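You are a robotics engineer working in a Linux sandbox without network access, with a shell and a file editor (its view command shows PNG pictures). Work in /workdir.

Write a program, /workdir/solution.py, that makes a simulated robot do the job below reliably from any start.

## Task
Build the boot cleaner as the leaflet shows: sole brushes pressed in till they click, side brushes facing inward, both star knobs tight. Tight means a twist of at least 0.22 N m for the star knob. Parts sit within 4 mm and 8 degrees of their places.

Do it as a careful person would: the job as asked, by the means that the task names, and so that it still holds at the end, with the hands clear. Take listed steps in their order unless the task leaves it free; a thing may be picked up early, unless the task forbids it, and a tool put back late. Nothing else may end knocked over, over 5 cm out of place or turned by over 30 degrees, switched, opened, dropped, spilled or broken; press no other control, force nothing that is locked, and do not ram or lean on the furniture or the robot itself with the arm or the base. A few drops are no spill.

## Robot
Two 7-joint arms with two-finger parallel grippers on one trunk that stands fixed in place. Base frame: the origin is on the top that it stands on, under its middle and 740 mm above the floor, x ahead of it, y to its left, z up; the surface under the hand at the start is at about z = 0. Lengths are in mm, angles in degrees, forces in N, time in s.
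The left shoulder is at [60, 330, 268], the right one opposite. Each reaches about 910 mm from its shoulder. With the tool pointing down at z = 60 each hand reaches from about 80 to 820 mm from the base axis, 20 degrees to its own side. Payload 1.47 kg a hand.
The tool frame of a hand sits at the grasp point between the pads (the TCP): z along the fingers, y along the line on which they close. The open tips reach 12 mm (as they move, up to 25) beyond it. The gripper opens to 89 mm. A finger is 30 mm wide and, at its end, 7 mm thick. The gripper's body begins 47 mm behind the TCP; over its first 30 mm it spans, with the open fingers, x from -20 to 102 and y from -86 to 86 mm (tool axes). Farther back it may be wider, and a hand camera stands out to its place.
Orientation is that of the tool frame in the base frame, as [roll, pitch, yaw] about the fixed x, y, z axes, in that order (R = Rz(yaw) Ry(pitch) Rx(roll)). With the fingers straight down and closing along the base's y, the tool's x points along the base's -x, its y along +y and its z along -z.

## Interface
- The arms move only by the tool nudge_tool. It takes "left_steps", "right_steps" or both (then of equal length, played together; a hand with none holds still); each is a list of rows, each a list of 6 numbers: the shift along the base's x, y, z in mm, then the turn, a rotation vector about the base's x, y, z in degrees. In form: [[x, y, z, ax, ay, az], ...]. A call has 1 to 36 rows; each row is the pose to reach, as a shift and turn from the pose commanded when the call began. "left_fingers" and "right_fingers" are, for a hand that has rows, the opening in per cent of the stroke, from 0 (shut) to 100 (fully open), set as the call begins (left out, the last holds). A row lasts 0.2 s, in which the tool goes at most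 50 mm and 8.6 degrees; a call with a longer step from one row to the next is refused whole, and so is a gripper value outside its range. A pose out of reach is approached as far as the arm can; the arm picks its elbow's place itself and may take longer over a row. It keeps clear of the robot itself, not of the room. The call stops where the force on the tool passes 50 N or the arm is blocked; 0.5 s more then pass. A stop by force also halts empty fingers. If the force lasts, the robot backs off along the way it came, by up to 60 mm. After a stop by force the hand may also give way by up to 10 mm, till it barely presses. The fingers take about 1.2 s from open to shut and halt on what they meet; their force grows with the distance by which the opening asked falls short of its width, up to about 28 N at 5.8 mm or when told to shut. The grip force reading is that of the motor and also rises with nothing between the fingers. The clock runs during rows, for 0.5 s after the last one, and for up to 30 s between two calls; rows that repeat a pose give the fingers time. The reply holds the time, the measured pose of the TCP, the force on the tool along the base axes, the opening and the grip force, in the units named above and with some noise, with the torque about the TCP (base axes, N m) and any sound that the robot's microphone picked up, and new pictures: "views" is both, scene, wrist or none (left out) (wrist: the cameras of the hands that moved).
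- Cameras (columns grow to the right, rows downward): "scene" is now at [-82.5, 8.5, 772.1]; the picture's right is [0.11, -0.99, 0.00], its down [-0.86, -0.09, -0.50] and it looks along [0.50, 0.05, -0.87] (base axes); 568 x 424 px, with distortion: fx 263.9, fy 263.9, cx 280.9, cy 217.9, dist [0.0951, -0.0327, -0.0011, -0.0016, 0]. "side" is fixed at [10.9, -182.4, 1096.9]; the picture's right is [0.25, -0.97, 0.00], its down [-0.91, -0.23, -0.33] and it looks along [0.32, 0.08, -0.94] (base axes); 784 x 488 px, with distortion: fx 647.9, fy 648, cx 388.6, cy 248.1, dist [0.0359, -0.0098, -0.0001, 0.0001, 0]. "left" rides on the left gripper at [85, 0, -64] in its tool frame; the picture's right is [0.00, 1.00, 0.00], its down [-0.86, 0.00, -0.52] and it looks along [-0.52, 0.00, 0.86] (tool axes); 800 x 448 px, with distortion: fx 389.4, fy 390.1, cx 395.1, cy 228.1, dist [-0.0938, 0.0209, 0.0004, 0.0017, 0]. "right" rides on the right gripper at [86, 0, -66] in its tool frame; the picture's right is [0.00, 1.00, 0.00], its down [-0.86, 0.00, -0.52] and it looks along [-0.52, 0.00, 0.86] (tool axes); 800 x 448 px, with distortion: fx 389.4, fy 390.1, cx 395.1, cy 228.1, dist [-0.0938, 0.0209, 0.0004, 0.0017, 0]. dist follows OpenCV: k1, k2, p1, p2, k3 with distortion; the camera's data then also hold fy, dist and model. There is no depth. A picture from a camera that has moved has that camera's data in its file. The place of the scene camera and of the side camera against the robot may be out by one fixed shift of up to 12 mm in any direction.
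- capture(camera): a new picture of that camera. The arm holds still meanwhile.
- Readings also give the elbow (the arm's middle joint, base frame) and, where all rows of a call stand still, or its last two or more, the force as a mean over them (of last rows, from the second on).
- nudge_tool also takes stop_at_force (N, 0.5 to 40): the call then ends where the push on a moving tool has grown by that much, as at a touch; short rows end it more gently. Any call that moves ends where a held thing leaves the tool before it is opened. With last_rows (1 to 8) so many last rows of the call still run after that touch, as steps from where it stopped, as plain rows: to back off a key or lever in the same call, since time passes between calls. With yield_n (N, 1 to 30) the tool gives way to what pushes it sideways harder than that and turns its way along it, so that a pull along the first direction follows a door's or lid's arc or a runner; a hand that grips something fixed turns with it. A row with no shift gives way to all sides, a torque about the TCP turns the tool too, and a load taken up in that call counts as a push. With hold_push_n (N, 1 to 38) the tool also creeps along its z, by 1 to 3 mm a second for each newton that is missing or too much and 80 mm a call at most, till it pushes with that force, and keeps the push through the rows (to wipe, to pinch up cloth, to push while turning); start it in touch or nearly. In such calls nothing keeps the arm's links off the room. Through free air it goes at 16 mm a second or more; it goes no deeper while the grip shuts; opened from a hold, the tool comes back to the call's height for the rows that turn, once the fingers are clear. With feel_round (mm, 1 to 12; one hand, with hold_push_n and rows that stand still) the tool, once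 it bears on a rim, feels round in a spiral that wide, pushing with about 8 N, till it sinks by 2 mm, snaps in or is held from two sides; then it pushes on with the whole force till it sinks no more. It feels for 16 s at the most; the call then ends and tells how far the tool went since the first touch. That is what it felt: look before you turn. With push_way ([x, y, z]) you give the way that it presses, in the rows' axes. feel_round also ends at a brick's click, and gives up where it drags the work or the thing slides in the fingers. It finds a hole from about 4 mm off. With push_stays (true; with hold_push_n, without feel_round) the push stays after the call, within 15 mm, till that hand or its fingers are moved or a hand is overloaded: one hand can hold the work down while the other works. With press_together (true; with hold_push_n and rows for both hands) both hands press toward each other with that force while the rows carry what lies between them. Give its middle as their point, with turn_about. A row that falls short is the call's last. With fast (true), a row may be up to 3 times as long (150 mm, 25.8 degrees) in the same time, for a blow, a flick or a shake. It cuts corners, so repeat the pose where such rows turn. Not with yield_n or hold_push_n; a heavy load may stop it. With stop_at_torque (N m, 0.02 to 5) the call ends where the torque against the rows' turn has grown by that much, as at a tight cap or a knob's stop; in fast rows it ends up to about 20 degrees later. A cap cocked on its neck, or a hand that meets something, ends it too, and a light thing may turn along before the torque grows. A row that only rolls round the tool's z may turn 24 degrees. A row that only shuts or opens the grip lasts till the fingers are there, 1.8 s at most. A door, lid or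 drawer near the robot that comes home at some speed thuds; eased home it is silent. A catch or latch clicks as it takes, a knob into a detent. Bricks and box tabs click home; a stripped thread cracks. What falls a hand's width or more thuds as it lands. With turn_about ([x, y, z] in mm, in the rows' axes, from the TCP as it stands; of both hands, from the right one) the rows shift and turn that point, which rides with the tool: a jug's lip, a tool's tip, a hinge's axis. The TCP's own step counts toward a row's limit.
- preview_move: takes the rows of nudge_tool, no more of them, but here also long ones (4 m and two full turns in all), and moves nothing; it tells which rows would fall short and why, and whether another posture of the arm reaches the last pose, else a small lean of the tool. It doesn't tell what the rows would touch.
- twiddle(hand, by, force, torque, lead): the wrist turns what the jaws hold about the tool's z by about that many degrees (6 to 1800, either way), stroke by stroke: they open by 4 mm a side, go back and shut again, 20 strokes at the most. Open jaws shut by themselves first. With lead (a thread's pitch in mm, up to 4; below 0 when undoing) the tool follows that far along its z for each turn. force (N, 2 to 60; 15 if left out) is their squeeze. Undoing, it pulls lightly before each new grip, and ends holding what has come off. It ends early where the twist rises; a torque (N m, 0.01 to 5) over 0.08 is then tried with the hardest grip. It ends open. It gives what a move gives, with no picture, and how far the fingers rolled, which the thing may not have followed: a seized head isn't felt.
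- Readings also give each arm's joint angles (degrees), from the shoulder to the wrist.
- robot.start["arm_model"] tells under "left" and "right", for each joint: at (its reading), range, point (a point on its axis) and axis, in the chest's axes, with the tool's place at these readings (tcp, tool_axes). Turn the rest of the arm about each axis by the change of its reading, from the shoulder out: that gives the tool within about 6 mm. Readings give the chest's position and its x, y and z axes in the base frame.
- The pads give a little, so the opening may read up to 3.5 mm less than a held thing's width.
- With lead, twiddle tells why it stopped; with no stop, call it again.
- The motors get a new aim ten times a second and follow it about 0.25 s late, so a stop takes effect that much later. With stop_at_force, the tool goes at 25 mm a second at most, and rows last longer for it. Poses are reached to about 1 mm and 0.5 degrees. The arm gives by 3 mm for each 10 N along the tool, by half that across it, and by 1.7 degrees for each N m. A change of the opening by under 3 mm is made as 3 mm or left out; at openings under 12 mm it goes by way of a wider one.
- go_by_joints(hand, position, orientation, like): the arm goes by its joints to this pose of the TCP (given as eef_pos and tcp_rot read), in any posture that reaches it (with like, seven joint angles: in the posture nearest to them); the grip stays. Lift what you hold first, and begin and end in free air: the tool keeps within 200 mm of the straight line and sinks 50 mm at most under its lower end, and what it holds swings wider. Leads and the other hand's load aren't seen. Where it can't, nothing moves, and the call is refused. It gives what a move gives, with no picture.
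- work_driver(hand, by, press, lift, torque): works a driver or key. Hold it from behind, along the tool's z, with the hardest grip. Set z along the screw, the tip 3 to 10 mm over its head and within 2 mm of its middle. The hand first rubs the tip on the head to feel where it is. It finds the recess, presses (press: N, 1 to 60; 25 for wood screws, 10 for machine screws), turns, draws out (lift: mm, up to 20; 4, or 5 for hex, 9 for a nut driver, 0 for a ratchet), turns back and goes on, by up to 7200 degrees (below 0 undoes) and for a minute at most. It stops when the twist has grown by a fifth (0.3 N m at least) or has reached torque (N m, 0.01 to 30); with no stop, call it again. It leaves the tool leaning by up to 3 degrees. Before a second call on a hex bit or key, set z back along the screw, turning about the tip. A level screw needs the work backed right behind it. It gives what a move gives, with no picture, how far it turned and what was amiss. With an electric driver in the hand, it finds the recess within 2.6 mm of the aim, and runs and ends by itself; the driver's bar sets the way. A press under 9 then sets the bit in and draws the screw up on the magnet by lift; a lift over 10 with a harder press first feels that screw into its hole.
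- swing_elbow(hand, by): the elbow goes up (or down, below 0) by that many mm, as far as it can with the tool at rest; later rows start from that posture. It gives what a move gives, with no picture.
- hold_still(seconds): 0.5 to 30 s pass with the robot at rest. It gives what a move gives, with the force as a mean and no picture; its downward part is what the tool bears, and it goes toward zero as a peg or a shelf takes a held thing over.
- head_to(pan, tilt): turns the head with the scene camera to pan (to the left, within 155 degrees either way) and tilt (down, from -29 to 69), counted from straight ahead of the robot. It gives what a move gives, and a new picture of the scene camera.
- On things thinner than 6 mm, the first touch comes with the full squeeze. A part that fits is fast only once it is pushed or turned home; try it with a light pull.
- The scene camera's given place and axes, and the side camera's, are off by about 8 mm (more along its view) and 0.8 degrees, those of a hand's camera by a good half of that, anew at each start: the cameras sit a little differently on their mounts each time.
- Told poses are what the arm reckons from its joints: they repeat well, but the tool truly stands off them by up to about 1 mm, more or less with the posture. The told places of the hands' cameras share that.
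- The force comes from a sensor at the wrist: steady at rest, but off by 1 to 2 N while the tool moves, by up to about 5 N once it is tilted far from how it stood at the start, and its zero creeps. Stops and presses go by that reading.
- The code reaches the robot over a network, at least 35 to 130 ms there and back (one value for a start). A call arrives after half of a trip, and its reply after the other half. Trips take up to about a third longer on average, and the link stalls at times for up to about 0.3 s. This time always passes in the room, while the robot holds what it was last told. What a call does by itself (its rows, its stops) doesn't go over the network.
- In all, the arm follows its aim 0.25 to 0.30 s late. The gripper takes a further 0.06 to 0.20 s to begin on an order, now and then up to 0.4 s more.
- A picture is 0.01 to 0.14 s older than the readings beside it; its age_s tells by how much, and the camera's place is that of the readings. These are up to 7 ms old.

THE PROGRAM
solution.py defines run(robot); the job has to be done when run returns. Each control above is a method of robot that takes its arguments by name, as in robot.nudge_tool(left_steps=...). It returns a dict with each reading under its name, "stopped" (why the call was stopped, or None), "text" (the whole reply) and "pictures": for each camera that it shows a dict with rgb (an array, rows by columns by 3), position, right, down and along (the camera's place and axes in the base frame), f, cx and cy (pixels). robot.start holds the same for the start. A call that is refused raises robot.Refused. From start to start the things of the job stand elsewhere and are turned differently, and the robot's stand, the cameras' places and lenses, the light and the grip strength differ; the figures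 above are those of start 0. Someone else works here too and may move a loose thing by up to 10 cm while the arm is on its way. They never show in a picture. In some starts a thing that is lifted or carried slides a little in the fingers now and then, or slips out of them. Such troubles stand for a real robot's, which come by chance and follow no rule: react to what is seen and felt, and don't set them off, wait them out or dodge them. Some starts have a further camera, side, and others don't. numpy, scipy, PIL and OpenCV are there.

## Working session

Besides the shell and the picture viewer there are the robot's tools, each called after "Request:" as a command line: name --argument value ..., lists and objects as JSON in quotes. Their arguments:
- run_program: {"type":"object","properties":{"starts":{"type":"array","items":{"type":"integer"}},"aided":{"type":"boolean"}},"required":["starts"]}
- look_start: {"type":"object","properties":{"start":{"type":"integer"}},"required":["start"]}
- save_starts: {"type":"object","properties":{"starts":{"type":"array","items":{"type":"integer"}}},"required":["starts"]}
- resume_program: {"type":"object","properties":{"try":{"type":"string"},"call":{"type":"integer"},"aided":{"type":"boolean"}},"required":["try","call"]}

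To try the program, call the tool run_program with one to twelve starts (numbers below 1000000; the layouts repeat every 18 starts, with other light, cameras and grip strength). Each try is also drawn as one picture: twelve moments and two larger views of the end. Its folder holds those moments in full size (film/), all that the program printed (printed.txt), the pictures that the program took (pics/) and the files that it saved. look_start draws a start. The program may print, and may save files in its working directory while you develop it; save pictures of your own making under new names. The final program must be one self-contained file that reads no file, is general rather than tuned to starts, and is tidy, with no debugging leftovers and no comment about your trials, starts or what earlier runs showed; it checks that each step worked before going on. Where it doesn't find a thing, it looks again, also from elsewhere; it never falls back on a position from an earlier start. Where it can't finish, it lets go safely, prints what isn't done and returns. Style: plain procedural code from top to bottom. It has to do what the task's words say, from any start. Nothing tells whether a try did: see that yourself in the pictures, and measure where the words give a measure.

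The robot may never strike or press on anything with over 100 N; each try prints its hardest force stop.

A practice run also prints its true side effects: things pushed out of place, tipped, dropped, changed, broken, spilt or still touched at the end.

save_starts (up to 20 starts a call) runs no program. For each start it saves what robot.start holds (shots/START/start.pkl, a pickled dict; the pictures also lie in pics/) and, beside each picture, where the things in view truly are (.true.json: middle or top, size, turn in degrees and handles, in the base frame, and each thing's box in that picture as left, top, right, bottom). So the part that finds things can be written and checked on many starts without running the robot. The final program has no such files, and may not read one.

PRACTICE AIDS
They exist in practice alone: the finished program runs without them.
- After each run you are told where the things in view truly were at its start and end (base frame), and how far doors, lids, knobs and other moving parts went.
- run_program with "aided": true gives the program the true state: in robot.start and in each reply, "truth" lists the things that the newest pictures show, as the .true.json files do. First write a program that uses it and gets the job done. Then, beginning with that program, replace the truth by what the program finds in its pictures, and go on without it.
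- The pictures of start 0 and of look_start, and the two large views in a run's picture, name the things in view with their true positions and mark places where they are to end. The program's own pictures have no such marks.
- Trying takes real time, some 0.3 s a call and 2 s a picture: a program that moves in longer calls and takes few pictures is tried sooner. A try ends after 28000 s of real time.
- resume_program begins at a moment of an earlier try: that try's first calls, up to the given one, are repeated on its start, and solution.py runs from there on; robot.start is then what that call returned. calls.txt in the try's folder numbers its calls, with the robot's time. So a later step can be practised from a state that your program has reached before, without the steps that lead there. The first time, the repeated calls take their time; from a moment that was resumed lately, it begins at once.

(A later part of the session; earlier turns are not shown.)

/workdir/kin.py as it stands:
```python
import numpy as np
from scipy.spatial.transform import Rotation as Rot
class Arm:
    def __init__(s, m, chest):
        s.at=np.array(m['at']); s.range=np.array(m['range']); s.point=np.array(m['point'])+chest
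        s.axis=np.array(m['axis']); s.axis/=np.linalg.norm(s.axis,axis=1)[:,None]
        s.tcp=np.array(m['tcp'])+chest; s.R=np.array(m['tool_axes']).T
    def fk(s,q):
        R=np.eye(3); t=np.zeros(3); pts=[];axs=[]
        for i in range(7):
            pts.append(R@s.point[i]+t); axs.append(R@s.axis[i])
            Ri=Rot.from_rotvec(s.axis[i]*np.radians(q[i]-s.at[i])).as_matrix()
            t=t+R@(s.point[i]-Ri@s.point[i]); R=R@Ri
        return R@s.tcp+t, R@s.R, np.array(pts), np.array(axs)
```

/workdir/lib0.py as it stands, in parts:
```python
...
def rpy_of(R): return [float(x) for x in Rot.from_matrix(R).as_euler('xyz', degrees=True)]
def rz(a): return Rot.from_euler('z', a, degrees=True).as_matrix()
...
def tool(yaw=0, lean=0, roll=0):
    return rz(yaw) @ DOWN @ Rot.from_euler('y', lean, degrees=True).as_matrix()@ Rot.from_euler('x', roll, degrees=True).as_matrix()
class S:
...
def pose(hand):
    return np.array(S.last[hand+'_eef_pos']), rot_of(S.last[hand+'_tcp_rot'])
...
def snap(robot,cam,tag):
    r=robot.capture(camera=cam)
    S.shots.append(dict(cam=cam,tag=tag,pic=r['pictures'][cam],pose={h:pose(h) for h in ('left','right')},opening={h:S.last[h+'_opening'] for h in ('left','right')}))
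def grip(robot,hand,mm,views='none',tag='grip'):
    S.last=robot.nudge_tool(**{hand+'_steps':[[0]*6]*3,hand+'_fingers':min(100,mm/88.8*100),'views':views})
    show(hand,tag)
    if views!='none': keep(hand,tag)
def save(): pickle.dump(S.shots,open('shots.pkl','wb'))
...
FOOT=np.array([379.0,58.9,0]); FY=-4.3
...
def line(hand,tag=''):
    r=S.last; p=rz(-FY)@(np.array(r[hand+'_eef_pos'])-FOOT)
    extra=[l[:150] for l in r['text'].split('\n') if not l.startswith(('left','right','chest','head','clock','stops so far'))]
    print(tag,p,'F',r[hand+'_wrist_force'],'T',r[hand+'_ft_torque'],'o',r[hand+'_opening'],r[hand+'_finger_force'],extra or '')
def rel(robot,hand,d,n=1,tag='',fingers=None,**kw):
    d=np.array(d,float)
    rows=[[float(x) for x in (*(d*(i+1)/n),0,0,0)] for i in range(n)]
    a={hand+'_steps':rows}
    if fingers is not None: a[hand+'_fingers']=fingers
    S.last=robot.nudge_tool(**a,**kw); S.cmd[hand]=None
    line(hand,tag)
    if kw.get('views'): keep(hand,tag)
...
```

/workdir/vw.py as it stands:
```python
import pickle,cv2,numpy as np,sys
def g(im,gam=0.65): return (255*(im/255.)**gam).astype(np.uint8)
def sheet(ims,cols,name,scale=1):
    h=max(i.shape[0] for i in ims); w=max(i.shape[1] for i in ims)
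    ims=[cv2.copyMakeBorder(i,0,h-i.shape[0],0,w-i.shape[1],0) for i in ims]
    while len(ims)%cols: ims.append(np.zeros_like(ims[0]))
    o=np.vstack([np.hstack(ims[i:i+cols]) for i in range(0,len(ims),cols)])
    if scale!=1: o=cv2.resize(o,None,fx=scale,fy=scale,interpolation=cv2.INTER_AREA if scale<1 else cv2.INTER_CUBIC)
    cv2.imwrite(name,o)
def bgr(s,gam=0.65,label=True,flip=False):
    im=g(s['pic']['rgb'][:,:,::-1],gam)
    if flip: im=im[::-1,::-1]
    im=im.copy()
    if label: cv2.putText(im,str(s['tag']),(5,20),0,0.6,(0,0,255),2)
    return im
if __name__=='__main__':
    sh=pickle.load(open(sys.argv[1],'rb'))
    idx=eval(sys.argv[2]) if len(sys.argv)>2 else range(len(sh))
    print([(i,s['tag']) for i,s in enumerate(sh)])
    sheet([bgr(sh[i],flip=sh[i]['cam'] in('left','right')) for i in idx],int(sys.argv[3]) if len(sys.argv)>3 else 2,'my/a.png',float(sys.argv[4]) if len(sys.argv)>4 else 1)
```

```bash
cd /workdir; grep -v "jgo\|^l grip\|^r grip\|^up\|^lift" runs/006_start0/printed.txt | sed 's/\["stopped in row.*/STOP/' | cut -c1-260 | head -30; python3 vw.py runs/006_start0/shots.pkl "[11,20,24,25,30,31,37,38,43,44,45,39]" 3 0.7; tail -3 runs/006_start0/calls.txt
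```

```text
grasp [-58.1 233.5  35.1] F [0.3, 0.2, 0.0] T [0.01, -0.08, 0.02] o 42.0 26.9 
over [31.6  0.3 60.7] F [-0.1, 0.0, -0.9] T [0.0, -0.05, 0.0] o 42.0 27.4 
touch [32.   0.3 48.7] F [-0.1, 0.1, 0.6] T [0.04, 0.01, -0.01] o 42.0 27.5 STOP
touch [ 0.2  0.1 76.1] F [-0.3, -0.2, 0.3] T [0.03, -0.06, 0.0] o 0.0 21.7 STOP
push [ 0.1  0.3 74.9] F [-8.9, 7.7, 25.2] T [0.24, 0.16, -0.02] o 0.0 21.9 ['heard: snap']
grasp [ 36.4 364.5  34.3] F [-0.1, -0.2, 0.0] T [0.01, -0.02, 0.0] o 42.0 27.8 
over [32.1 56.  60.7] F [0.1, -0.4, -0.9] T [0.06, -0.03, 0.0] o 42.0 27.6 
touch [32.5 56.5 49.6] F [0.4, 0.0, -1.1] T [0.04, -0.05, -0.01] o 42.0 27.2 STOP
touch [ 0.2 56.1 76.1] F [-0.1, -0.2, 0.4] T [0.04, -0.02, 0.0] o 0.0 23.2 STOP
push [ 0.2 56.  74.9] F [-10.3, 6.4, 24.5] T [0.2, 0.18, -0.01] o 0.0 21.9 ['heard: snap']
grasp [ -68.1 -418.1   34.6] F [-0.2, 0.1, 0.6] T [-0.07, -0.02, -0.01] o 42.0 27.8 
over [ 32.4 -55.6  60.8] F [0.3, 0.3, -1.0] T [-0.04, 0.02, 0.0] o 42.0 27.9 
touch [ 31.8 -55.4  47.6] F [-0.4, 0.2, 0.1] T [-0.04, -0.01, 0.0] o 42.0 26.7 STOP
touch [  0.2 -55.3  75.6] F [0.7, 0.1, 0.7] T [-0.03, 0.12, 0.0] o 0.0 20.8 STOP
push [  0.2 -55.3  73.9] F [-8.4, -9.2, 24.5] T [-0.24, 0.25, 0.02] o 0.0 22.1 ['heard: snap']
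grasp [169.  -24.5  58.1] F [0.1, -0.1, -0.1] T [0.0, -0.01, 0.0] o 6.0 27.6 
over [-86.7  -0.  102.6] F [-0.1, -0.4, -1.4] T [0.06, -0.02, 0.0] o 6.0 26.9 
touch [-86.8  -0.3  87.9] F [-0.6, -0.5, -1.2] T [0.08, -0.01, 0.03] o 6.0 27.4 
touch [-86.9  -0.3  63.7] F [-0.3, 0.7, 2.0] T [0.41, -0.01, 0.03] o 6.0 27.7 STOP
grasp [256.2  33.3  96.9] F [0.3, -0.2, -0.1] T [0.06, 0.02, 0.01] o 30.0 28.2 
over [ -0.1 107.7 211.4] F [0.0, 0.0, -3.0] T [0.02, -0.02, 0.01] o 30.0 28.3 
touch [ -0.3 108.3 196.3] F [-0.3, -0.2, -2.7] T [0.04, -0.04, 0.0] o 30.0 28.3 
touch [ -0.1 108.3 127.1] F [-0.2, -0.2, -2.6] T [0.04, -0.04, 0.0] o 30.0 28.2 
touch [  0.2 108.3 108.6] F [-0.4, -0.1, -2.1] T [0.03, -0.07, 0.0] o 30.0 27.7 STOP
grasp [-217.3  -81.9   27.5] F [-0.3, -0.3, -0.5] T [0.02, -0.05, -0.01] o 37.9 26.8 
over [ -0.6 108.7 131.9] F [0.0, -0.2, -1.0] T [0.02, -0.01, 0.0] o 37.9 27.1 
touch [  0.1 107.9 112.4] F [-0.4, -0.1, -0.2] T [0.02, -0.11, -0.01] o 37.9 27.9 STOP
grasp [203.5 169.9  35.3] F [-0.1, -0.1, -0.1] T [0.01, -0.03, 0.0] o 35.5 27.9 
over [  0.7 108.3 150.2] F [-0.2, -0.2, -0.7] T [0.03, -0.03, -0.01] o 35.5 28.0 
touch [ -0.1 108.2 142.2] F [-0.5, -0.1, -0.2] T [0.05, 0.08, 0.0] o 35.5 27.7 STOP
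[(0, 'pre'), (1, 'grasp'), (2, 'lift'), (3, 'over'), (4, 'touch'), (5, 'grip'), (6, 'done'), (7, 'pre'), (8, 'grasp'), (9, 'lift'), (10, 'over'), (11, 'touch'), (12, 'grip'), (13, 'done'), (14, 'pre'), (15, 'grasp'), (16, 'lift'), (17, 'over'), (18, 'touch'), (19, 'grip'), (20, 'done'), (21, 'pre'), (22, 'grasp'), (23, 'lift'), (24, 'over'), (25, 'touch'), (26, 'grip'), (27, 'pre'), (28, 'grasp'), (29, 'lift'), (30, 'over'), (31, 'mid'), (32, 'touch'), (33, 'grip'), (34, 'pre'), (35, 'grasp'), (36, 'lift'), (37, 'over'), (38, 'touch'), (39, 'grip'), (40, 'up'), (41, 'pre'), (42, 'grasp'), (43, 'lift'), (44, 'over'), (45, 'touch')]
90 206.1 s go_by_joints
91 207.1 s nudge_tool
92 209.6 s nudge_tool
```

View /workdir/my/a.png

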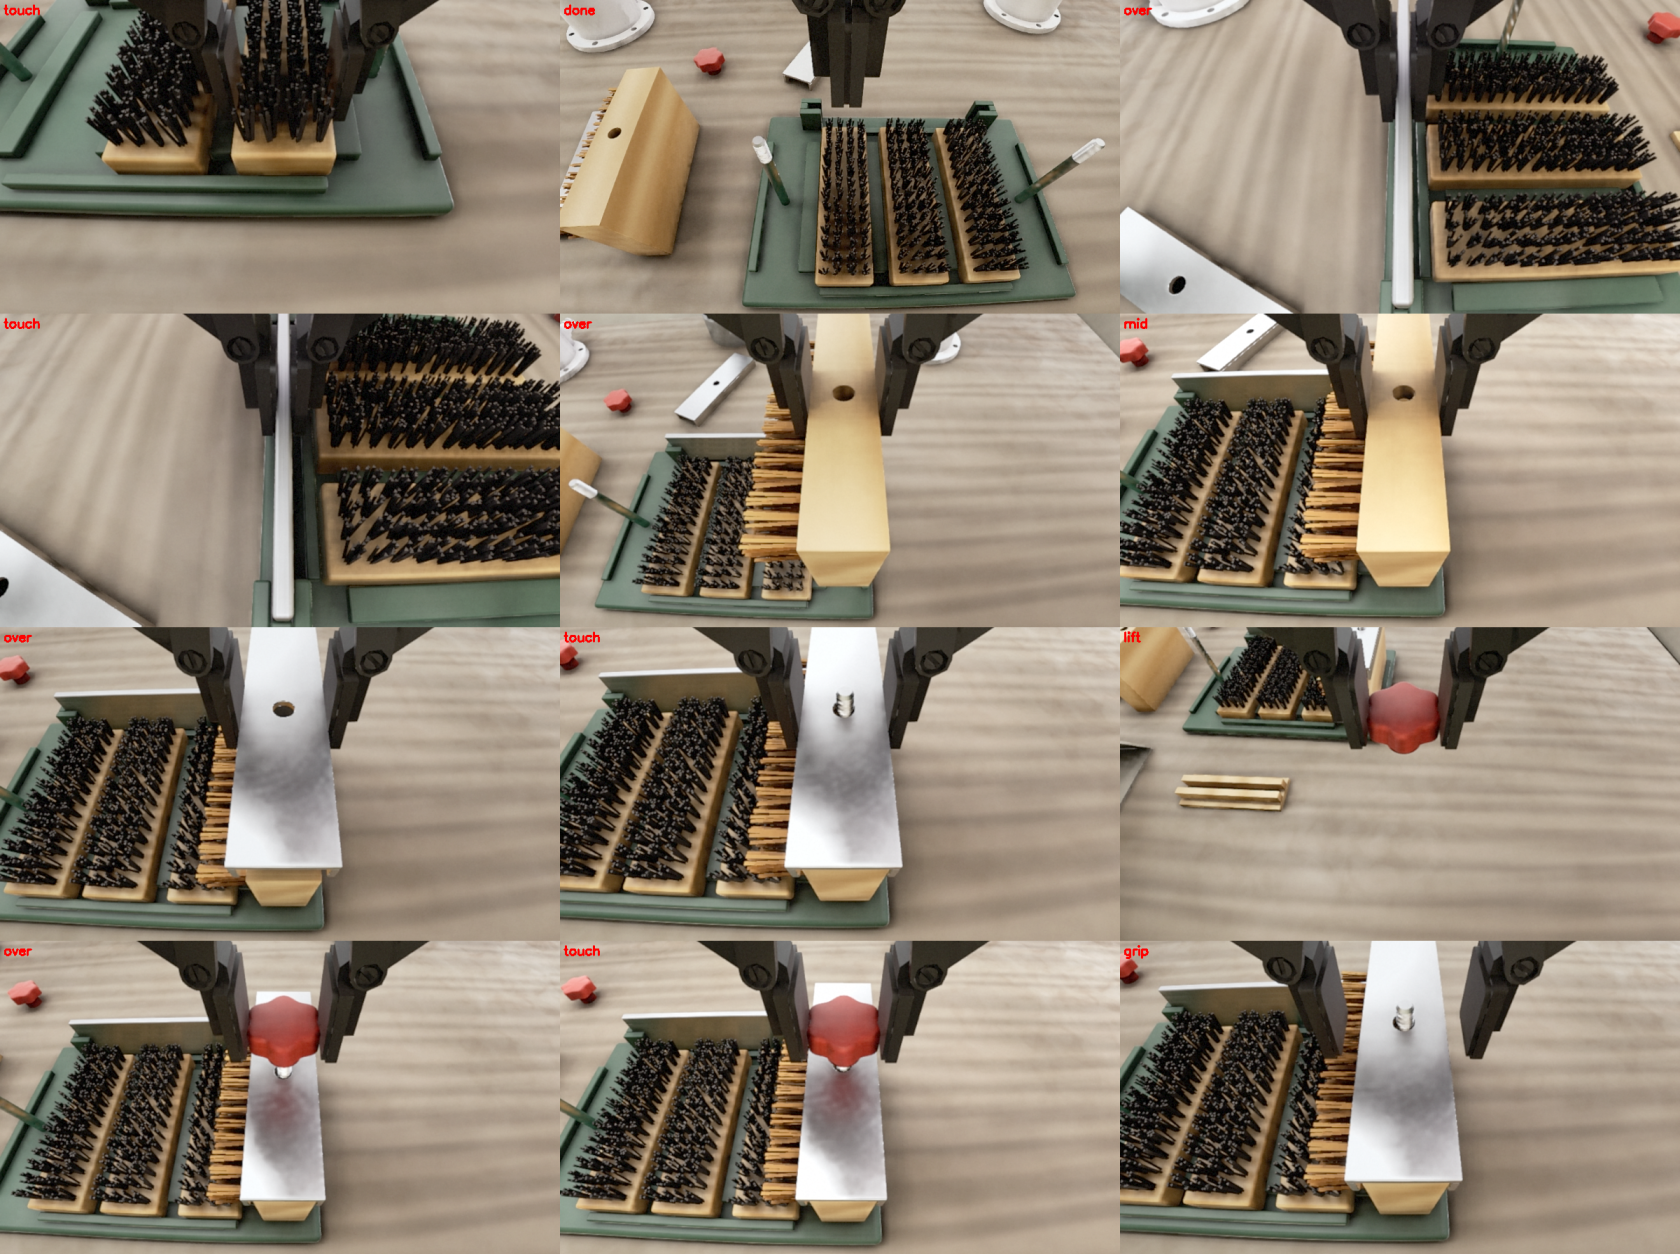

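```bash
cd /workdir; cat lib0.py > solution.py; cat >> solution.py <<'EOF'
def turn(robot,h,deg,step=15,**kw):
    n=int(np.ceil(abs(deg)/step))
    S.last=robot.nudge_tool(**{h+'_steps':[[0,0,0,0,0,-deg*(i+1)/n] for i in range(n)]},**kw)
    line(h,'turn %d q7 %d'%(deg,S.last[h+'_joint angles'][6]))
def tw(robot,h,**kw):
    S.last=robot.twiddle(hand=h,**kw)
    r=S.last; p=rz(-FY)@(np.array(r[h+'_eef_pos'])-FOOT)
    print('tw',kw,r['clock'],p,r[h+'_tcp_rot'],r[h+'_opening'],r[h+'_ft_torque'],[l for l in r['text'].split('\n') if not l.startswith(('left','right','chest','head','clock'))],[k for k in r if not k.startswith(('left','right','chest','head','clock'))])
    snap(robot,h,'tw')
def run(robot):
    S.last=robot.start; S.quiet=True
    h='left'
    turn(robot,h,-120,hold_push_n=4)
    for i in range(4): turn(robot,h,70,hold_push_n=4,stop_at_torque=0.15)
    snap(robot,h,'t')
    tw(robot,h,by=360,lead=2.0,torque=0.4)
    tw(robot,h,by=1800,lead=2.0,torque=0.4)
    tw(robot,h,by=360,lead=2.0,torque=0.4)
    rel(robot,h,[0,0,60],4,views='wrist')
    save()
EOF
```

```text
(no output)
```

Request:
resume_program --try "006_start0" --call 92

```text
start 0: the program ran to its end; ended at 344 s after 13 calls; force stops 0; side effects: none; picture: runs/007_start0/film.png
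truly, at the start (base frame, mm): boot cleaner foot middle [373.0, 59.0, 55.0], turned -94.0 degrees; side brush middle [650.0, 74.0, 43.0], turned 7.0 degrees; rain cover middle [318.0, -249.0, 8.0], turned -86.0 degrees; side brush middle [339.0, -177.0, 43.0], turned -90.0 degrees; rain cover middle [157.0, -6.0, 8.0], turned 61.0 degrees; mud bar middle [546.0, 21.0, 29.0], turned -92.0 degrees; sole brush middle [307.0, 291.0, 19.0], turned -80.0 degrees; sole brush middle [450.0, 451.0, 19.0], turned -13.0 degrees; sole brush middle [250.0, -342.0, 19.0], turned 70.0 degrees; star knob middle [595.0, 213.0, 12.0], turned 60.0 degrees; star knob middle [180.0, -148.0, 12.0], turned -79.0 degrees; boot cleaner leaflet middle [574.0, -327.0, 133.0], turned -90.0 degrees; slotted rest middle [546.0, 21.0, 9.0], turned -92.0 degrees
truly, at the end (base frame, mm): boot cleaner foot middle [373.0, 60.0, 55.0], turned -94.0 degrees; side brush middle [387.0, 154.0, 55.0], turned -94.0 degrees; rain cover middle [318.0, -249.0, 8.0], turned -86.0 degrees; side brush middle [339.0, -177.0, 43.0], turned -90.0 degrees; rain cover middle [389.0, 166.0, 93.0], turned 86.0 degrees; mud bar middle [292.0, 65.0, 35.0], turned -95.0 degrees; sole brush middle [379.0, 59.0, 31.0], turned -94.0 degrees; sole brush middle [383.0, 115.0, 31.0], turned 86.0 degrees; sole brush middle [375.0, 3.0, 31.0], turned 85.0 degrees; star knob middle [388.0, 167.0, 113.0], turned -60.0 degrees; star knob middle [180.0, -148.0, 12.0], turned -79.0 degrees; slotted rest middle [544.0, 21.0, 9.0], turned -92.0 degrees; boot cleaner leaflet middle [574.0, -327.0, 133.0], turned -90.0 degrees
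turn -120 q7 137 [  1.  107.8 139.3] F [-1.7, 0.0, 2.7] T [-0.01, 0.0, -0.55] o 35.5 28.1 
turn 70 q7 69 [  0.1 107.7 139.1] F [-4.4, -0.2, 3.3] T [0.02, -0.01, 0.04] o 35.5 27.9 
turn 70 q7 1 [ -0.6 108.9 138.5] F [-4.4, 2.3, 4.5] T [0.06, 0.06, 0.04] o 35.5 28.0 
turn 70 q7 -66 [  0.5 109.3 138.5] F [-1.8, 2.1, 2.8] T [0.01, 0.01, 0.04] o 35.5 28.0 
turn 70 q7 -135 [  1.2 108.7 138. ] F [-2.8, 2.0, 5.2] T [0.05, 0.04, 0.03] o 35.5 27.3 
tw {'by': 360, 'lead': 2.0, 'torque': 0.4} 248.7 [  0.5 108.4 137. ] [-179.8, 0.1, -164.3] 52.1 [0.01, 0.02, 0.0] ['fingers rolled: 360.0', 'strokes: 3'] ['stopped', 'text', 'fingers rolled', 'strokes', 'pictures']
tw {'by': 1800, 'lead': 2.0, 'torque': 0.4} 312.7 [  0.5 108.8 132.4] [-179.3, 0.2, 175.6] 52.1 [0.05, -0.09, 0.0] ['fingers rolled: 920.0', 'strokes: 6'] ['stopped', 'text', 'fingers rolled', 'strokes', 'pictures']
tw {'by': 360, 'lead': 2.0, 'torque': 0.4} 342.2 [  0.4 108.4 131.7] [180.0, 0.3, 175.3] 52.1 [0.06, -0.02, 0.0] ['fingers rolled: 360.0', 'strokes: 3'] ['stopped', 'text', 'fingers rolled', 'strokes', 'pictures']
 [  0.1 107.8 192.2] F [-0.1, -0.4, -0.4] T [0.06, -0.01, 0.0] o 52.1 0.0
```

```bash
cd /workdir; tail -14 runs/007_start0/calls.txt | head -14; cat lib0.py > solution.py; cat >> solution.py <<'EOF'
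def turn(robot,h,deg,step=15,**kw):
    n=int(np.ceil(abs(deg)/step))
    S.last=robot.nudge_tool(**{h+'_steps':[[0,0,0,0,0,-deg*(i+1)/n] for i in range(n)]},**kw)
    line(h,'turn %d q7 %d'%(deg,S.last[h+'_joint angles'][6]))
def tw(robot,h,**kw):
    S.last=robot.twiddle(hand=h,**kw)
    r=S.last; p=rz(-FY)@(np.array(r[h+'_eef_pos'])-FOOT)
    print('tw',kw,r['clock'],p,r[h+'_tcp_rot'],r[h+'_opening'],r['stopped'],[l for l in r['text'].split('\n') if not l.startswith(('left_','right_','chest','head','clock'))])
def run(robot):
    S.last=robot.start; S.quiet=True
    h='left'
    tw(robot,h,by=720,lead=1.25,torque=0.4)
    tw(robot,h,by=720,lead=1.25,torque=0.4)
    grip(robot,h,0)
    for i in range(8): turn(robot,h,3,step=1.5)
    snap(robot,h,'t')
    grip(robot,h,60)
    rel(robot,h,[0,0,60],4,views='wrist')
    save()
EOF
```

```text
92 209.6 s nudge_tool
93 211.9 s nudge_tool
94 213.9 s nudge_tool
95 215.5 s nudge_tool
96 217.1 s nudge_tool
97 218.7 s nudge_tool
98 218.7 s capture
99 248.7 s twiddle
100 248.7 s capture
101 312.7 s twiddle
102 312.8 s capture
103 342.2 s twiddle
104 342.2 s capture
105 343.7 s nudge_tool
```

Request:
resume_program --try "007_start0" --call 102

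```text
start 0: the program ran to its end; ended at 408 s after 14 calls; force stops 0; side effects: none; picture: runs/008_start0/film.png
truly, at the start (base frame, mm): boot cleaner foot middle [373.0, 59.0, 55.0], turned -94.0 degrees; side brush middle [650.0, 74.0, 43.0], turned 7.0 degrees; rain cover middle [318.0, -249.0, 8.0], turned -86.0 degrees; side brush middle [339.0, -177.0, 43.0], turned -90.0 degrees; rain cover middle [157.0, -6.0, 8.0], turned 61.0 degrees; mud bar middle [546.0, 21.0, 29.0], turned -92.0 degrees; sole brush middle [307.0, 291.0, 19.0], turned -80.0 degrees; sole brush middle [450.0, 451.0, 19.0], turned -13.0 degrees; sole brush middle [250.0, -342.0, 19.0], turned 70.0 degrees; star knob middle [595.0, 213.0, 12.0], turned 60.0 degrees; star knob middle [180.0, -148.0, 12.0], turned -79.0 degrees; boot cleaner leaflet middle [574.0, -327.0, 133.0], turned -90.0 degrees; slotted rest middle [546.0, 21.0, 9.0], turned -92.0 degrees
truly, at the end (base frame, mm): boot cleaner foot middle [373.0, 60.0, 55.0], turned -94.0 degrees; side brush middle [387.0, 154.0, 54.0], turned -94.0 degrees; rain cover middle [318.0, -249.0, 8.0], turned -86.0 degrees; side brush middle [339.0, -177.0, 43.0], turned -90.0 degrees; rain cover middle [389.0, 166.0, 92.0], turned 86.0 degrees; mud bar middle [292.0, 65.0, 35.0], turned -95.0 degrees; sole brush middle [379.0, 59.0, 31.0], turned -94.0 degrees; sole brush middle [383.0, 115.0, 31.0], turned 86.0 degrees; sole brush middle [375.0, 3.0, 31.0], turned 85.0 degrees; star knob middle [388.0, 167.0, 112.0], turned 29.0 degrees; star knob middle [180.0, -148.0, 12.0], turned -79.0 degrees; slotted rest middle [544.0, 21.0, 9.0], turned -92.0 degrees; boot cleaner leaflet middle [574.0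, -327.0, 133.0], turned -90.0 degrees
tw {'by': 720, 'lead': 1.25, 'torque': 0.4} 382.2 [  0.8 108.9 129.9] [178.7, -0.4, -32.0] 52.1 the twist at the wrist rose to the torque asked for ['fingers rolled: 617.0', 'strokes: 7', 'stopped: the twist at the wrist rose to the torque asked for']
tw {'by': 720, 'lead': 1.25, 'torque': 0.4} 395.1 [  1.3 108.5 129.8] [178.6, -0.5, -39.0] 52.1 the twist at the wrist rose to the torque asked for ['fingers rolled: 6.0', 'strokes: 2', 'stopped: the twist at the wrist rose to the torque asked for']
l grip [388.4, 167.0, 129.9] [178.7, -0.5, -39.0] q [16, -11, 9, 146, 4, 44, -16] F [-0.4, 0.1, 0.5] T [-0.25, 0.15, -0.23] o 35.5 27.9 
turn 3 q7 -18 [  1.1 108.7 129.9] F [-0.7, -0.7, -0.1] T [0.03, -0.01, 0.58] o 35.5 28.0 
turn 3 q7 -21 [  0.8 108.9 129.9] F [-1.2, -0.3, 0.4] T [-0.11, 0.05, 0.38] o 35.5 28.0 
turn 3 q7 -25 [  0.7 109.1 129.9] F [-0.8, -0.4, 0.1] T [0.03, -0.03, 0.48] o 35.5 27.7 
turn 3 q7 -27 [  0.5 109.3 130. ] F [-1.4, 2.4, 0.5] T [0.08, -0.04, 0.5] o 35.3 28.2 
turn 3 q7 -30 [  0.8 109.  130. ] F [-0.6, 1.6, 0.1] T [0.02, -0.01, 0.57] o 35.5 28.0 
turn 3 q7 -33 [  0.7 109.1 130. ] F [-0.6, 0.4, -0.2] T [0.09, -0.03, 0.58] o 35.5 28.2 
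turn 3 q7 -36 [  0.6 109.3 130. ] F [-0.9, 0.4, -0.1] T [0.13, -0.19, 0.51] o 35.5 28.0 
turn 3 q7 -39 [  0.8 108.9 130. ] F [-1.1, 0.2, 0.6] T [-0.03, 0.12, 0.45] o 35.5 27.9 
l grip [388.0, 167.5, 129.9] [178.6, -0.4, -63.1] q [19, -11, 6, 146, 3, 45, -40] F [-0.1, -0.4, -0.2] T [0.04, -0.02, -0.01] o 60.0 0.1 
 [  0.8 109.1 189.9] F [-0.1, -0.3, -0.3] T [0.04, -0.02, 0.0] o 60.0 0.1
```

```bash
cd /workdir; cat kin.py lib0.py > solution.py; cat >> solution.py <<'EOF'
from scipy.optimize import least_squares
SH={'left':np.array([60,330.]),'right':np.array([60,-330.])}
def ik(arm,hand,p,R):
    sg=-1 if hand=='left' else 1
    d=np.array(p[:2])-SH[hand]; az=np.degrees(np.arctan2(d[1],d[0])); yaw=np.degrees(np.arctan2(-R[1,0],-R[0,0]))
    q=np.array([sg*az,-20,0,130,0,60,(sg*(az-yaw)+360)%360-180.])
    def f(x):
        P,RR,_,_=arm.fk(np.insert(x,2,0)); return np.r_[P-p,100*Rot.from_matrix(RR@R.T).as_rotvec()]
    r=least_squares(f,np.delete(q,2)); return np.insert(r.x,2,0),np.linalg.norm(r.fun)
def cyl(hand,az,r,z,rel): return np.array([*(SH[hand]+r*np.array([np.cos(np.radians(az)),np.sin(np.radians(az))])),z]),tool(az+180+rel)
def rows_to(hand,poses):
    p0,R0=S.cmd.get(hand) or pose(hand)
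    return [[float(v) for v in (*(p-p0),*Rot.from_matrix(R@R0.T).as_rotvec(degrees=True))] for p,R in poses]
def run(robot):
    S.last=robot.start
    arms={h:Arm(robot.start['arm_model'][h],np.array(robot.start['chest position'])) for h in SH}
    def J(h,p,R):
        q,e=ik(arms[h],h,p,R)
        S.last=robot.go_by_joints(hand=h,position=[float(x) for x in p],orientation=rpy_of(R),like=[float(x) for x in q]); S.cmd[h]=(p,R)
        print(h,'like',q.round(),round(e,1),'got',np.round(S.last[h+'_joint angles']),S.last['clock'])
    J('right',*cyl('right',-50,300,330,0))
    J('left',*cyl('left',20,300,330,0))
    first=True
    for az,r in ((20,200),(20,170),(20,140),(20,110),(-60,170),(-60,140),(-70,700),(-70,730),(-70,760),(-85,400),(-78,450)):
        r_=robot.preview_move(left_steps=rows_to('left',[cyl('left',(az+20)/2,350,250,0),cyl('left',az,r,250,0),cyl('left',az,r,120,0),cyl('left',az,r,27,0)]))
        print(az,r,{k:v for k,v in r_.items() if k!='text'} if first else '',r_['text'][:330]); first=False
    cur=np.array([20,300,330,0.])
    for tgt in ((-40,420,200,30),(20,190,200,-100),(-40,420,200,100),(-10,600,200,0),(-80,330,200,0),(-40,420,200,-120),(30,170,200,0),(30,170,70,0),(30,170,200,0),(-40,420,200,30)):
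        tgt=np.array(tgt,float); n=int(max(abs(tgt[0]-cur[0])/4,abs(tgt[1]-cur[1])/30,abs(tgt[2]-cur[2])/30,abs(tgt[0]+tgt[3]-cur[0]-cur[3])/8))+1
        ps=[cyl('left',*(cur+(tgt-cur)*(i+1)/n)) for i in range(n)]
        S.last=robot.nudge_tool(left_steps=rows_to('left',ps)); cur=tgt
        e=pose('left')[0]-ps[-1][0]; S.cmd['left']=ps[-1] if np.linalg.norm(e)<2.5 else None
        print(tgt,n,e,np.round(S.last['left_joint angles']),ik(arms['left'],'left',*ps[-1])[0].round(),S.last['clock'],S.last['stopped'])
EOF
```

```text
(no output)
```

Request:
run_program --starts '[0]'

```text
start 0: the program crashed; ended at 37 s after 23 calls; force stops 0; side effects: none; picture: runs/009_start0/film.png
truly, at the start (base frame, mm): boot cleaner foot middle [373.0, 59.0, 55.0], turned -94.0 degrees; side brush middle [650.0, 74.0, 43.0], turned 7.0 degrees; rain cover middle [318.0, -249.0, 8.0], turned -86.0 degrees; side brush middle [339.0, -177.0, 43.0], turned -90.0 degrees; rain cover middle [157.0, -6.0, 8.0], turned 61.0 degrees; mud bar middle [546.0, 21.0, 29.0], turned -92.0 degrees; sole brush middle [307.0, 291.0, 19.0], turned -80.0 degrees; sole brush middle [450.0, 451.0, 19.0], turned -13.0 degrees; sole brush middle [250.0, -342.0, 19.0], turned 70.0 degrees; star knob middle [595.0, 213.0, 12.0], turned 60.0 degrees; star knob middle [180.0, -148.0, 12.0], turned -79.0 degrees; boot cleaner leaflet middle [574.0, -327.0, 133.0], turned -90.0 degrees; slotted rest middle [546.0, 21.0, 9.0], turned -92.0 degrees
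truly, at the end (base frame, mm): boot cleaner foot middle [373.0, 59.0, 55.0], turned -94.0 degrees; side brush middle [650.0, 74.0, 43.0], turned 7.0 degrees; rain cover middle [318.0, -249.0, 8.0], turned -86.0 degrees; side brush middle [339.0, -177.0, 43.0], turned -90.0 degrees; rain cover middle [157.0, -6.0, 8.0], turned 61.0 degrees; mud bar middle [546.0, 21.0, 29.0], turned -92.0 degrees; sole brush middle [307.0, 291.0, 19.0], turned -80.0 degrees; sole brush middle [450.0, 451.0, 19.0], turned -13.0 degrees; sole brush middle [250.0, -342.0, 19.0], turned 70.0 degrees; star knob middle [595.0, 213.0, 12.0], turned 60.0 degrees; star knob middle [180.0, -148.0, 12.0], turned -79.0 degrees
w 2: the arm is stretched; short by 19.0 mm and 2.0 degrees; another posture of the arm reaches the last pose)
-70 730  left hand would fall short: row 2, 3, 4 (row 2: the arm is stretched; short by 53.0 mm and 4.0 degrees; no clear posture reaches the last pose from here; it does with the tool turned by [-14.0, -5.0, 0.0] degrees about the base axes)
-70 760  left hand would fall short: row 2, 3, 4 (row 2: the arm is stretched; short by 87.0 mm and 7.0 degrees; no clear posture reaches the last pose from here; it does with the tool turned by [-28.0, -10.0, 0.0] degrees about the base axes)
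-85 400  every row is in reach
-78 450  every row is in reach
[-40. 420. 200.  30.] 16 [-0.4 -0.3  0.1] [  6.  -9.  33. 130.   6.  58.  25.] [ 40.  -8.   0. 130.  -0.  58.  30.] 11.3 None
[  20.  190.  200. -100.] 16 [-0.6  0.3 -0.6] [ -3. -65. -14. 166. -13.  79. -87.] [ -20.  -63.    0.  166.    0.   77. -100.] 15.2 None
[-40. 420. 200. 100.] 18 [-0.4 -0.3  0.4] [-19. -14.  56. 130.  14.  59.  89.] [ 40.  -8.   0. 130.  -0.  58. 100.] 19.4 None
[-10. 600. 200.   0.] 9 [ 0.7 -0.3 -0.1] [-26.  36.  49.  85. -27.  72.  16.] [10. 27.  0. 86. -0. 67.  0.] 21.8 None
[-80. 330. 200.   0.] 18 [-0.  -0.  -0.3] [-52.  36. 138. 145. -26.  65.  23.] [ 80. -26.   0. 146.  -0.  59.   0.] 26.0 None
[ -40.  420.  200. -120.] 11 [ 0.4  0.3 -0.5] [-49.  52. 106. 126. -50.  79. -81.] [  40.   -8.    0.  130.   -0.   58. -120.] 28.9 None
[ 30. 170. 200.   0.] 24 [-0.1 -0.5 -0.3] [-155.   88.  145.  164.  -36.  100.   46.] [-30. -70.   0. 168.   0.  82.   0.] 34.4 None
[ 30. 170.  70.   0.] 5 [-0.  -0.1 73.7] [-158.   93.  134.  172.  -47.   99.   46.] [-30. -59.   0. 187.   0.  53.   0.] 35.6 None
[ 30. 170. 200.   0.] 5 [ -0.   -0.1 -56.4] [-158.   93.  134.  172.  -47.   99.   46.] [-30. -70.   0. 168.   0.  82.   0.] 36.5 None
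Traceback (most recent call last):
  File "solution.py", line 126, in run
    S.last=robot.nudge_tool(left_steps=rows_to('left',ps)); cur=tgt
           ~~~~~~~~~~~~~~~~^^^^^^^^^^^^^^^^^^^^^^^^^^^^^^^
Refused: row 1 steps farther than a row can; nothing moved
```

```bash
cd /workdir; head -9 runs/009_start0/printed.txt | cut -c1-420; python3 - <<'EOF'
import pickle,numpy as np
from kin import *
s=pickle.load(open('shots/0/start.pkl','rb'))
a=Arm(s['arm_model']['left'],np.array(s['chest position']))
# distances of parts from shoulders
import json,glob
rows=[]
for i in range(18):
    th={}
    for f in glob.glob(f'shots/{i}/pics/*.true.json'):
        for t in json.load(open(f))['things']: th[(t['name'],tuple(t['centre']))]=t
    for k,t in th.items():
        c=np.array(t['centre'][:2]); rl=np.hypot(*(c-[60,330])); rr=np.hypot(*(c-[60,-330]))
        if min(rl,rr)<245 and 'leaf' not in k[0]: rows.append((round(min(rl,rr)),round(max(rl,rr)),i,k[0],[int(x) for x in c],t['yaw']))
for r in sorted(rows): print(r)
EOF
```

```text
right like [-50. -35.   0. 131.   0.  84.  -0.] 0.0 got [-50. -35.   0. 132.   0.  84.   0.] 3.6
left like [-20. -35.   0. 131.   0.  84.   0.] 0.0 got [-18. -35.  -1. 132.  -1.  84.   1.] 7.0
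20 200 {'stopped': None, 'every row is in reach': '', 'pictures': {}} every row is in reach
20 170  left hand would fall short: row 4 (row 4: joint 2, 4 at its end (1 is at the shoulder); short by 12.0 mm and 1.0 degrees; another posture of the arm reaches the last pose)
20 140  left hand would fall short: row 4 (row 4: joint 2, 4 at its end (1 is at the shoulder); short by 71.0 mm and 0.0 degrees; another posture of the arm reaches the last pose)
20 110  left hand would fall short: row 3, 4 (row 3: the arm would meet the robot's body; short by 107.0 mm and 0.0 degrees; no clear posture reaches the last pose from here; it does with the tool turned by [-5.0, 14.0, 0.0] degrees about the base axes)
-60 170  left hand would fall short: row 4 (row 4: joint 4 at its end (1 is at the shoulder); short by 12.0 mm and 0.0 degrees; another posture of the arm reaches the last pose)
-60 140  left hand would fall short: row 4 (row 4: joint 2, 4 at its end (1 is at the shoulder); short by 71.0 mm and 0.0 degrees; another posture of the arm reaches the last pose)
-70 700  left hand would fall short: row 2 (row 2: the arm is stretched; short by 19.0 mm and 2.0 degrees; another posture of the arm reaches the last pose)
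(114, 570, 6, 'star knob', [125, 236], 6.0)
(119, 662, 5, 'rain cover', [179, -321], -16.0)
(125, 605, 7, 'star knob', [167, -265], -1.0)
(130, 540, 5, 'sole brush', [104, 208], -97.0)
(144, 598, 17, 'sole brush', [183, -255], 8.0)
(144, 677, 8, 'rain cover', [204, 331], 81.0)
(146, 528, 13, 'rain cover', [115, 195], -157.0)
(149, 658, 16, 'rain cover', [208, -311], 66.0)
(150, 545, 4, 'rain cover', [148, 208], -155.0)
(151, 606, 8, 'star knob', [194, 261], 71.0)
(153, 658, 12, 'rain cover', [212, -310], 150.0)
(157, 534, 15, 'rain cover', [144, -197], -151.0)
(161, 737, 4, 'sole brush', [209, 392], 76.0)
(162, 553, 10, 'star knob', [171, 212], -81.0)
(164, 702, 14, 'sole brush', [222, -353], -68.0)
(173, 487, 1, 'rain cover', [66, 157], 21.0)
(174, 530, 16, 'star knob', [164, -190], -88.0)
(177, 491, 9, 'star knob', [107, -159], -13.0)
(178, 672, 10, 'sole brush', [238, 318], -149.0)
(179, 698, 1, 'rain cover', [238, -345], 74.0)
(181, 533, 10, 'rain cover', [175, -190], 117.0)
(182, 534, 14, 'star knob', [177, 191], 70.0)
(182, 689, 17, 'rain cover', [242, 335], 1.0)
(182, 828, 7, 'rain cover', [139, -494], 166.0)
(185, 733, 3, 'sole brush', [238, 381], 76.0)
(186, 502, 4, 'rain cover', [146, -165], 104.0)
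(189, 662, 16, 'side brush', [247, 305], 81.0)
(190, 698, 0, 'sole brush', [250, -342], 70.0)
(190, 814, 8, 'sole brush', [184, 474], 118.0)
(193, 477, 2, 'rain cover', [111, 144], 65.0)
(194, 781, 15, 'sole brush', [224, 434], -43.0)
(197, 594, 7, 'star knob', [234, -238], -91.0)
(197, 649, 1, 'sole brush', [253, 290], -90.0)
(204, 500, 13, 'rain cover', [170, -158], -93.0)
(204, 634, 11, 'sole brush', [256, 273], 91.0)
(208, 487, 3, 'rain cover', [159, 147], 89.0)
(209, 557, 1, 'sole brush', [225, -202], -105.0)
(212, 703, 6, 'sole brush', [272, 340], 78.0)
(217, 620, 2, 'rain cover', [264, -256], 75.0)
(218, 493, 0, 'star knob', [180, -148], -79.0)
(218, 683, 9, 'sole brush', [278, 317], 38.0)
(218, 706, 11, 'star knob', [278, 342], -19.0)
(219, 532, 6, 'rain cover', [217, 178], 3.0)
(219, 706, 15, 'star knob', [279, -341], -100.0)
(221, 448, 14, 'star knob', [111, -115], 25.0)
(227, 545, 4, 'star knob', [235, 186], -74.0)
(230, 472, 2, 'star knob', [172, -129], -92.0)
(235, 552, 5, 'sole brush', [248, -189], -77.0)
(235, 590, 7, 'sole brush', [269, 222], 4.0)
(239, 586, 1, 'sole brush', [271, 217], -83.0)
(240, 846, 13, 'side brush', [231, 499], 45.0)
(244, 568, 6, 'star knob', [266, -199], 1.0)
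```

```bash
cd /workdir; df -h . | tail -1; mkdir -p src; cat > src/a_head.py <<'EOF'
"""Builds the boot cleaner in the leaflet's order, with both hands and their cameras.

Poses are 4 x 4 matrices; lengths are in mm and angles in degrees. A part's own frame lies in the
middle of its underside, with x along its length and z up. The foot's frame lies on the table
between its two rods, with x pointing away from the slots of the mud bar.
"""
import itertools
from types import SimpleNamespace

import cv2
import numpy as np
from scipy.optimize import least_squares
from scipy.spatial.transform import Rotation

HANDS = {"left": 1, "right": -1}  # the side of the trunk that each arm stands on
FULL_OPENING = 88.8
FLIP = np.diag([1.0, -1.0, -1.0, 1.0])  # from an upright frame to a tool that points down


class Trouble(Exception):
    """A step didn't work."""


# ---------------------------------------------------------------- poses

def pose(x=0.0, y=0.0, z=0.0, yaw=0.0, pitch=0.0, roll=0.0):
    out = np.eye(4)
    out[:3, :3] = Rotation.from_euler("xyz", [roll, pitch, yaw], degrees=True).as_matrix()
    out[:3, 3] = x, y, z
    return out


def shift_and_turn(six):
    """The pose that a shift and a rotation vector stand for."""
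    out = np.eye(4)
    out[:3, :3] = cv2.Rodrigues(np.radians(np.asarray(six[3:], float)))[0]
    out[:3, 3] = six[:3]
    return out


def difference(start, end):
    """The shift and the rotation vector, in the base's axes, that lead from one pose to another."""
    turn = Rotation.from_matrix(end[:3, :3] @ start[:3, :3].T).as_rotvec(degrees=True)
    return np.concatenate([end[:3, 3] - start[:3, 3], turn])


def apart(one, other):
    """The distance and the angle between two poses."""
    return np.linalg.norm(difference(one, other).reshape(2, 3), axis=1)


def inv(frame):
    return np.linalg.inv(frame)


def carry(frame, points):
    return np.asarray(points, float) @ frame[:3, :3].T + frame[:3, 3]


def yaw_of(frame):
    return np.degrees(np.arctan2(frame[1, 0], frame[0, 0]))


def wrap(angle):
    return (angle + 180.0) % 360.0 - 180.0


def raised(frame, by):
    return pose(z=by) @ frame


def at_height(frame, z):
    return raised(frame, z - frame[2, 3])


def tip_length(opening):
    """How far the finger tips reach beyond the TCP; the fingers swing on links of 55 mm."""
    return np.sqrt(55.0 ** 2 - (opening / 2 - 8.9) ** 2) - 30.0

EOF
cat > src/b_arm.py <<'EOF'

# ---------------------------------------------------------------- the arms

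def tool_pose(w, hand):
    roll, pitch, yaw = w.reply[hand + "_tcp_rot"]
    return pose(*w.reply[hand + "_eef_pos"], yaw, pitch, roll)


def joints(w, hand):
    return np.array(w.reply[hand + "_joint angles"], float)


def opening(w, hand):
    return w.reply[hand + "_opening"]


def forward(w, hand, angles):
    """The tool's pose and the places of the seven joints at these joint angles."""
    arm = w.robot.start["arm_model"][hand]
    frame, places = pose(*w.robot.start["chest position"]), []
    for point, axis, turn in zip(arm["point"], arm["axis"], np.subtract(angles, arm["at"])):
        places.append(carry(frame, point))
        step = shift_and_turn([0, 0, 0, *np.multiply(axis, turn)])
        step[:3, 3] = point - step[:3, :3] @ point
        frame = frame @ step
    tool = np.eye(4)
    tool[:3, :3], tool[:3, 3] = np.transpose(arm["tool_axes"]), arm["tcp"]
    return frame @ tool, np.array(places)


def posture(w, hand, goal, swivel=0.0):
    """Joint angles with the elbow up that bring the tool to the goal, or None.

    With a swivel the wrist stands that far beside the plane of the arm, which lets the hand come
    closer to its own shoulder.
    """
    arm = w.robot.start["arm_model"][hand]
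    out = goal[:2, 3] - arm["point"][0][:2]
    bearing = np.degrees(np.arctan2(out[1], out[0]))
    sense = np.sign(arm["axis"][0][2])
    reach = np.linalg.norm(out)
    guess = [sense * bearing, reach / 5 - 90, 0, 190 - reach / 6, 60,
             wrap(sense * (bearing - yaw_of(goal)) + swivel)]

    def miss(six):
        error = difference(forward(w, hand, np.insert(six, 4, swivel))[0], goal)
        return np.append(error * [1, 1, 1, 3, 3, 3], 0.002 * six[2])

    if swivel == 0:
        guess[2] = 0.5
    found = least_squares(miss, guess, method="lm", max_nfev=200)
    angles = np.insert(found.x, 4, swivel)
    angles[6] = wrap(angles[6])
    low, high = np.transpose(arm["range"])
    fits = np.linalg.norm(found.fun) < 1 and np.all((angles > low + 3) & (angles < high - 3))
    return angles if fits else None


def take_reply(w, hand, reply, aim=None):
    """Keeps a reply, and the pose that the hand is now commanded to."""
    w.reply = reply
    measured = tool_pose(w, hand)
    reached = aim is not None and not reply["stopped"] and np.all(apart(aim, measured) < [2.5, 1.5])
    w.aim[hand] = aim if reached else measured
    return reached


def rows_to(w, hand, goal, step):
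    way = difference(w.aim[hand], goal)
    length, angle = apart(w.aim[hand], goal)
    count = max(1, int(np.ceil(max(length / step, angle / 8))))
    return [(way * (i + 1) / count).tolist() for i in range(count)]


def move(w, hand, goal, step=40.0, width=None, **options):
    """Goes straight to the goal, by at most `step` mm a row. Tells whether it got there."""
    if width is not None:
        options[hand + "_fingers"] = float(np.clip(100 * width / FULL_OPENING, 0, 100))
    while True:
        rows = rows_to(w, hand, goal, step)
        last = len(rows) <= 36
        aim = goal if last else pose(*rows[35][:3]) @ w.aim[hand]
        if not last:
            aim[:3, :3] = shift_and_turn(rows[35])[:3, :3] @ aim[:3, :3]
        reached = take_reply(w, hand, w.robot.nudge_tool(**{hand + "_steps": rows[:36]}, **options), aim)
        if last or not reached:
            return reached


def swing(w, hand, goal, angles):
    """Goes by the joints to the goal, in the posture given."""
    turn = Rotation.from_matrix(goal[:3, :3]).as_euler("xyz", degrees=True)
    reply = w.robot.go_by_joints(hand=hand, position=goal[:3, 3].tolist(), orientation=turn.tolist(),
                                 like=angles.tolist())
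    return take_reply(w, hand, reply, goal)

EOF
python3 - <<'EOF'
exec(open('/workdir/src/a_head.py').read()+open('/workdir/src/b_arm.py').read())
import pickle,time
np.set_printoptions(precision=0,suppress=True)
s=pickle.load(open('/workdir/shots/2/start.pkl','rb'))
w=SimpleNamespace(robot=SimpleNamespace(start=s),reply=s)
t=time.time()
for h,sd in HANDS.items():
  for r,z,sw in ((200,27,0),(180,27,0),(150,27,60),(150,27,-60),(150,200,60),(130,27,80),(420,200,0),(400,100,0),(380,30,0),(700,30,0),(720,30,0),(680,200,0)):
    g=pose(60+r*np.cos(.3),sd*(330+r*np.sin(.3)),z,sd*17)@FLIP
    q=posture(w,h,g,sw)
    print(h,r,z,sw,q,None if q is None else forward(w,h,q)[1][3])
print(time.time()-t)
EOF
```

```text
/dev/vda        252G  1.7G   80G   3% /
left 200 27 0 None None
left 180 27 0 None None
left 150 27 60 None None
left 150 27 -60 None None
left 150 200 60 None None
left 130 27 80 None None
left 420 200 0 [-17.  -8.   0. 130.   0.  58.  -0.] [ 73. 334. 565.]
left 400 100 0 [-17.  -1.   0. 142.   0.  39.  -0.] [104. 344. 562.]
left 380 30 0 [-17.   7.  -0. 148.   0.  25.  -0.] [143. 356. 553.]
left 700 30 0 [-17.  62.  -0.  55.   0.  63.  -0.] [330. 414. 361.]
left 720 30 0 [-17.  71.  -0.  37.   0.  71.  -0.] [341. 417. 312.]
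left 680 200 0 [-17.  48.  -0.  51.   0.  81.  -0.] [302. 405. 424.]
right 200 27 0 None None
right 180 27 0 None None
right 150 27 60 None None
right 150 27 -60 None None
right 150 200 60 None None
right 130 27 80 None None
right 420 200 0 [-17.  -8.   0. 130.   0.  58.  -0.] [  73. -334.  565.]
right 400 100 0 [-17.  -1.   0. 142.   0.  39.  -0.] [ 104. -344.  562.]
right 380 30 0 [-17.   7.  -0. 148.   0.  25.  -0.] [ 143. -356.  553.]
right 700 30 0 [-17.  62.  -0.  55.   0.  63.  -0.] [ 330. -414.  361.]
right 720 30 0 [-17.  71.  -0.  37.   0.  72.  -0.] [ 341. -417.  312.]
right 680 200 0 [-17.  48.  -0.  51.   0.  81.  -0.] [ 302. -405.  424.]
0.4585742950439453
```

```bash
cd /workdir; python3 - <<'EOF'
exec(open('/workdir/src/a_head.py').read()+open('/workdir/src/b_arm.py').read().replace("return angles if fits else None","return np.append(angles,[np.linalg.norm(found.fun),found.nfev])"))
import pickle,time
np.set_printoptions(precision=0,suppress=True)
s=pickle.load(open('/workdir/shots/2/start.pkl','rb'))
w=SimpleNamespace(robot=SimpleNamespace(start=s),reply=s)
t=time.time()
for h,sd in list(HANDS.items())[:1]:
  for r,z,sw in ((220,27,0),(200,27,0),(180,27,0),(180,27,30),(180,27,60),(180,200,60),(150,27,60),(150,27,-60),(150,27,90),(150,200,90),(130,27,90),(150,27,120),(150,200,120),(150,27,160),(150,200,160),(200,27,160)):
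    g=pose(60+r,sd*330,z,0)@FLIP
    q=posture(w,h,g,sw)
    print(h,r,z,sw,q,forward(w,h,q)[1][3],forward(w,h,q)[1][4])
EOF
```

```text
Traceback (most recent call last):
  File "<stdin>", line 11, in <module>
  File "<string>", line 100, in forward
ValueError: operands could not be broadcast together with shapes (9,) (7,) 
```

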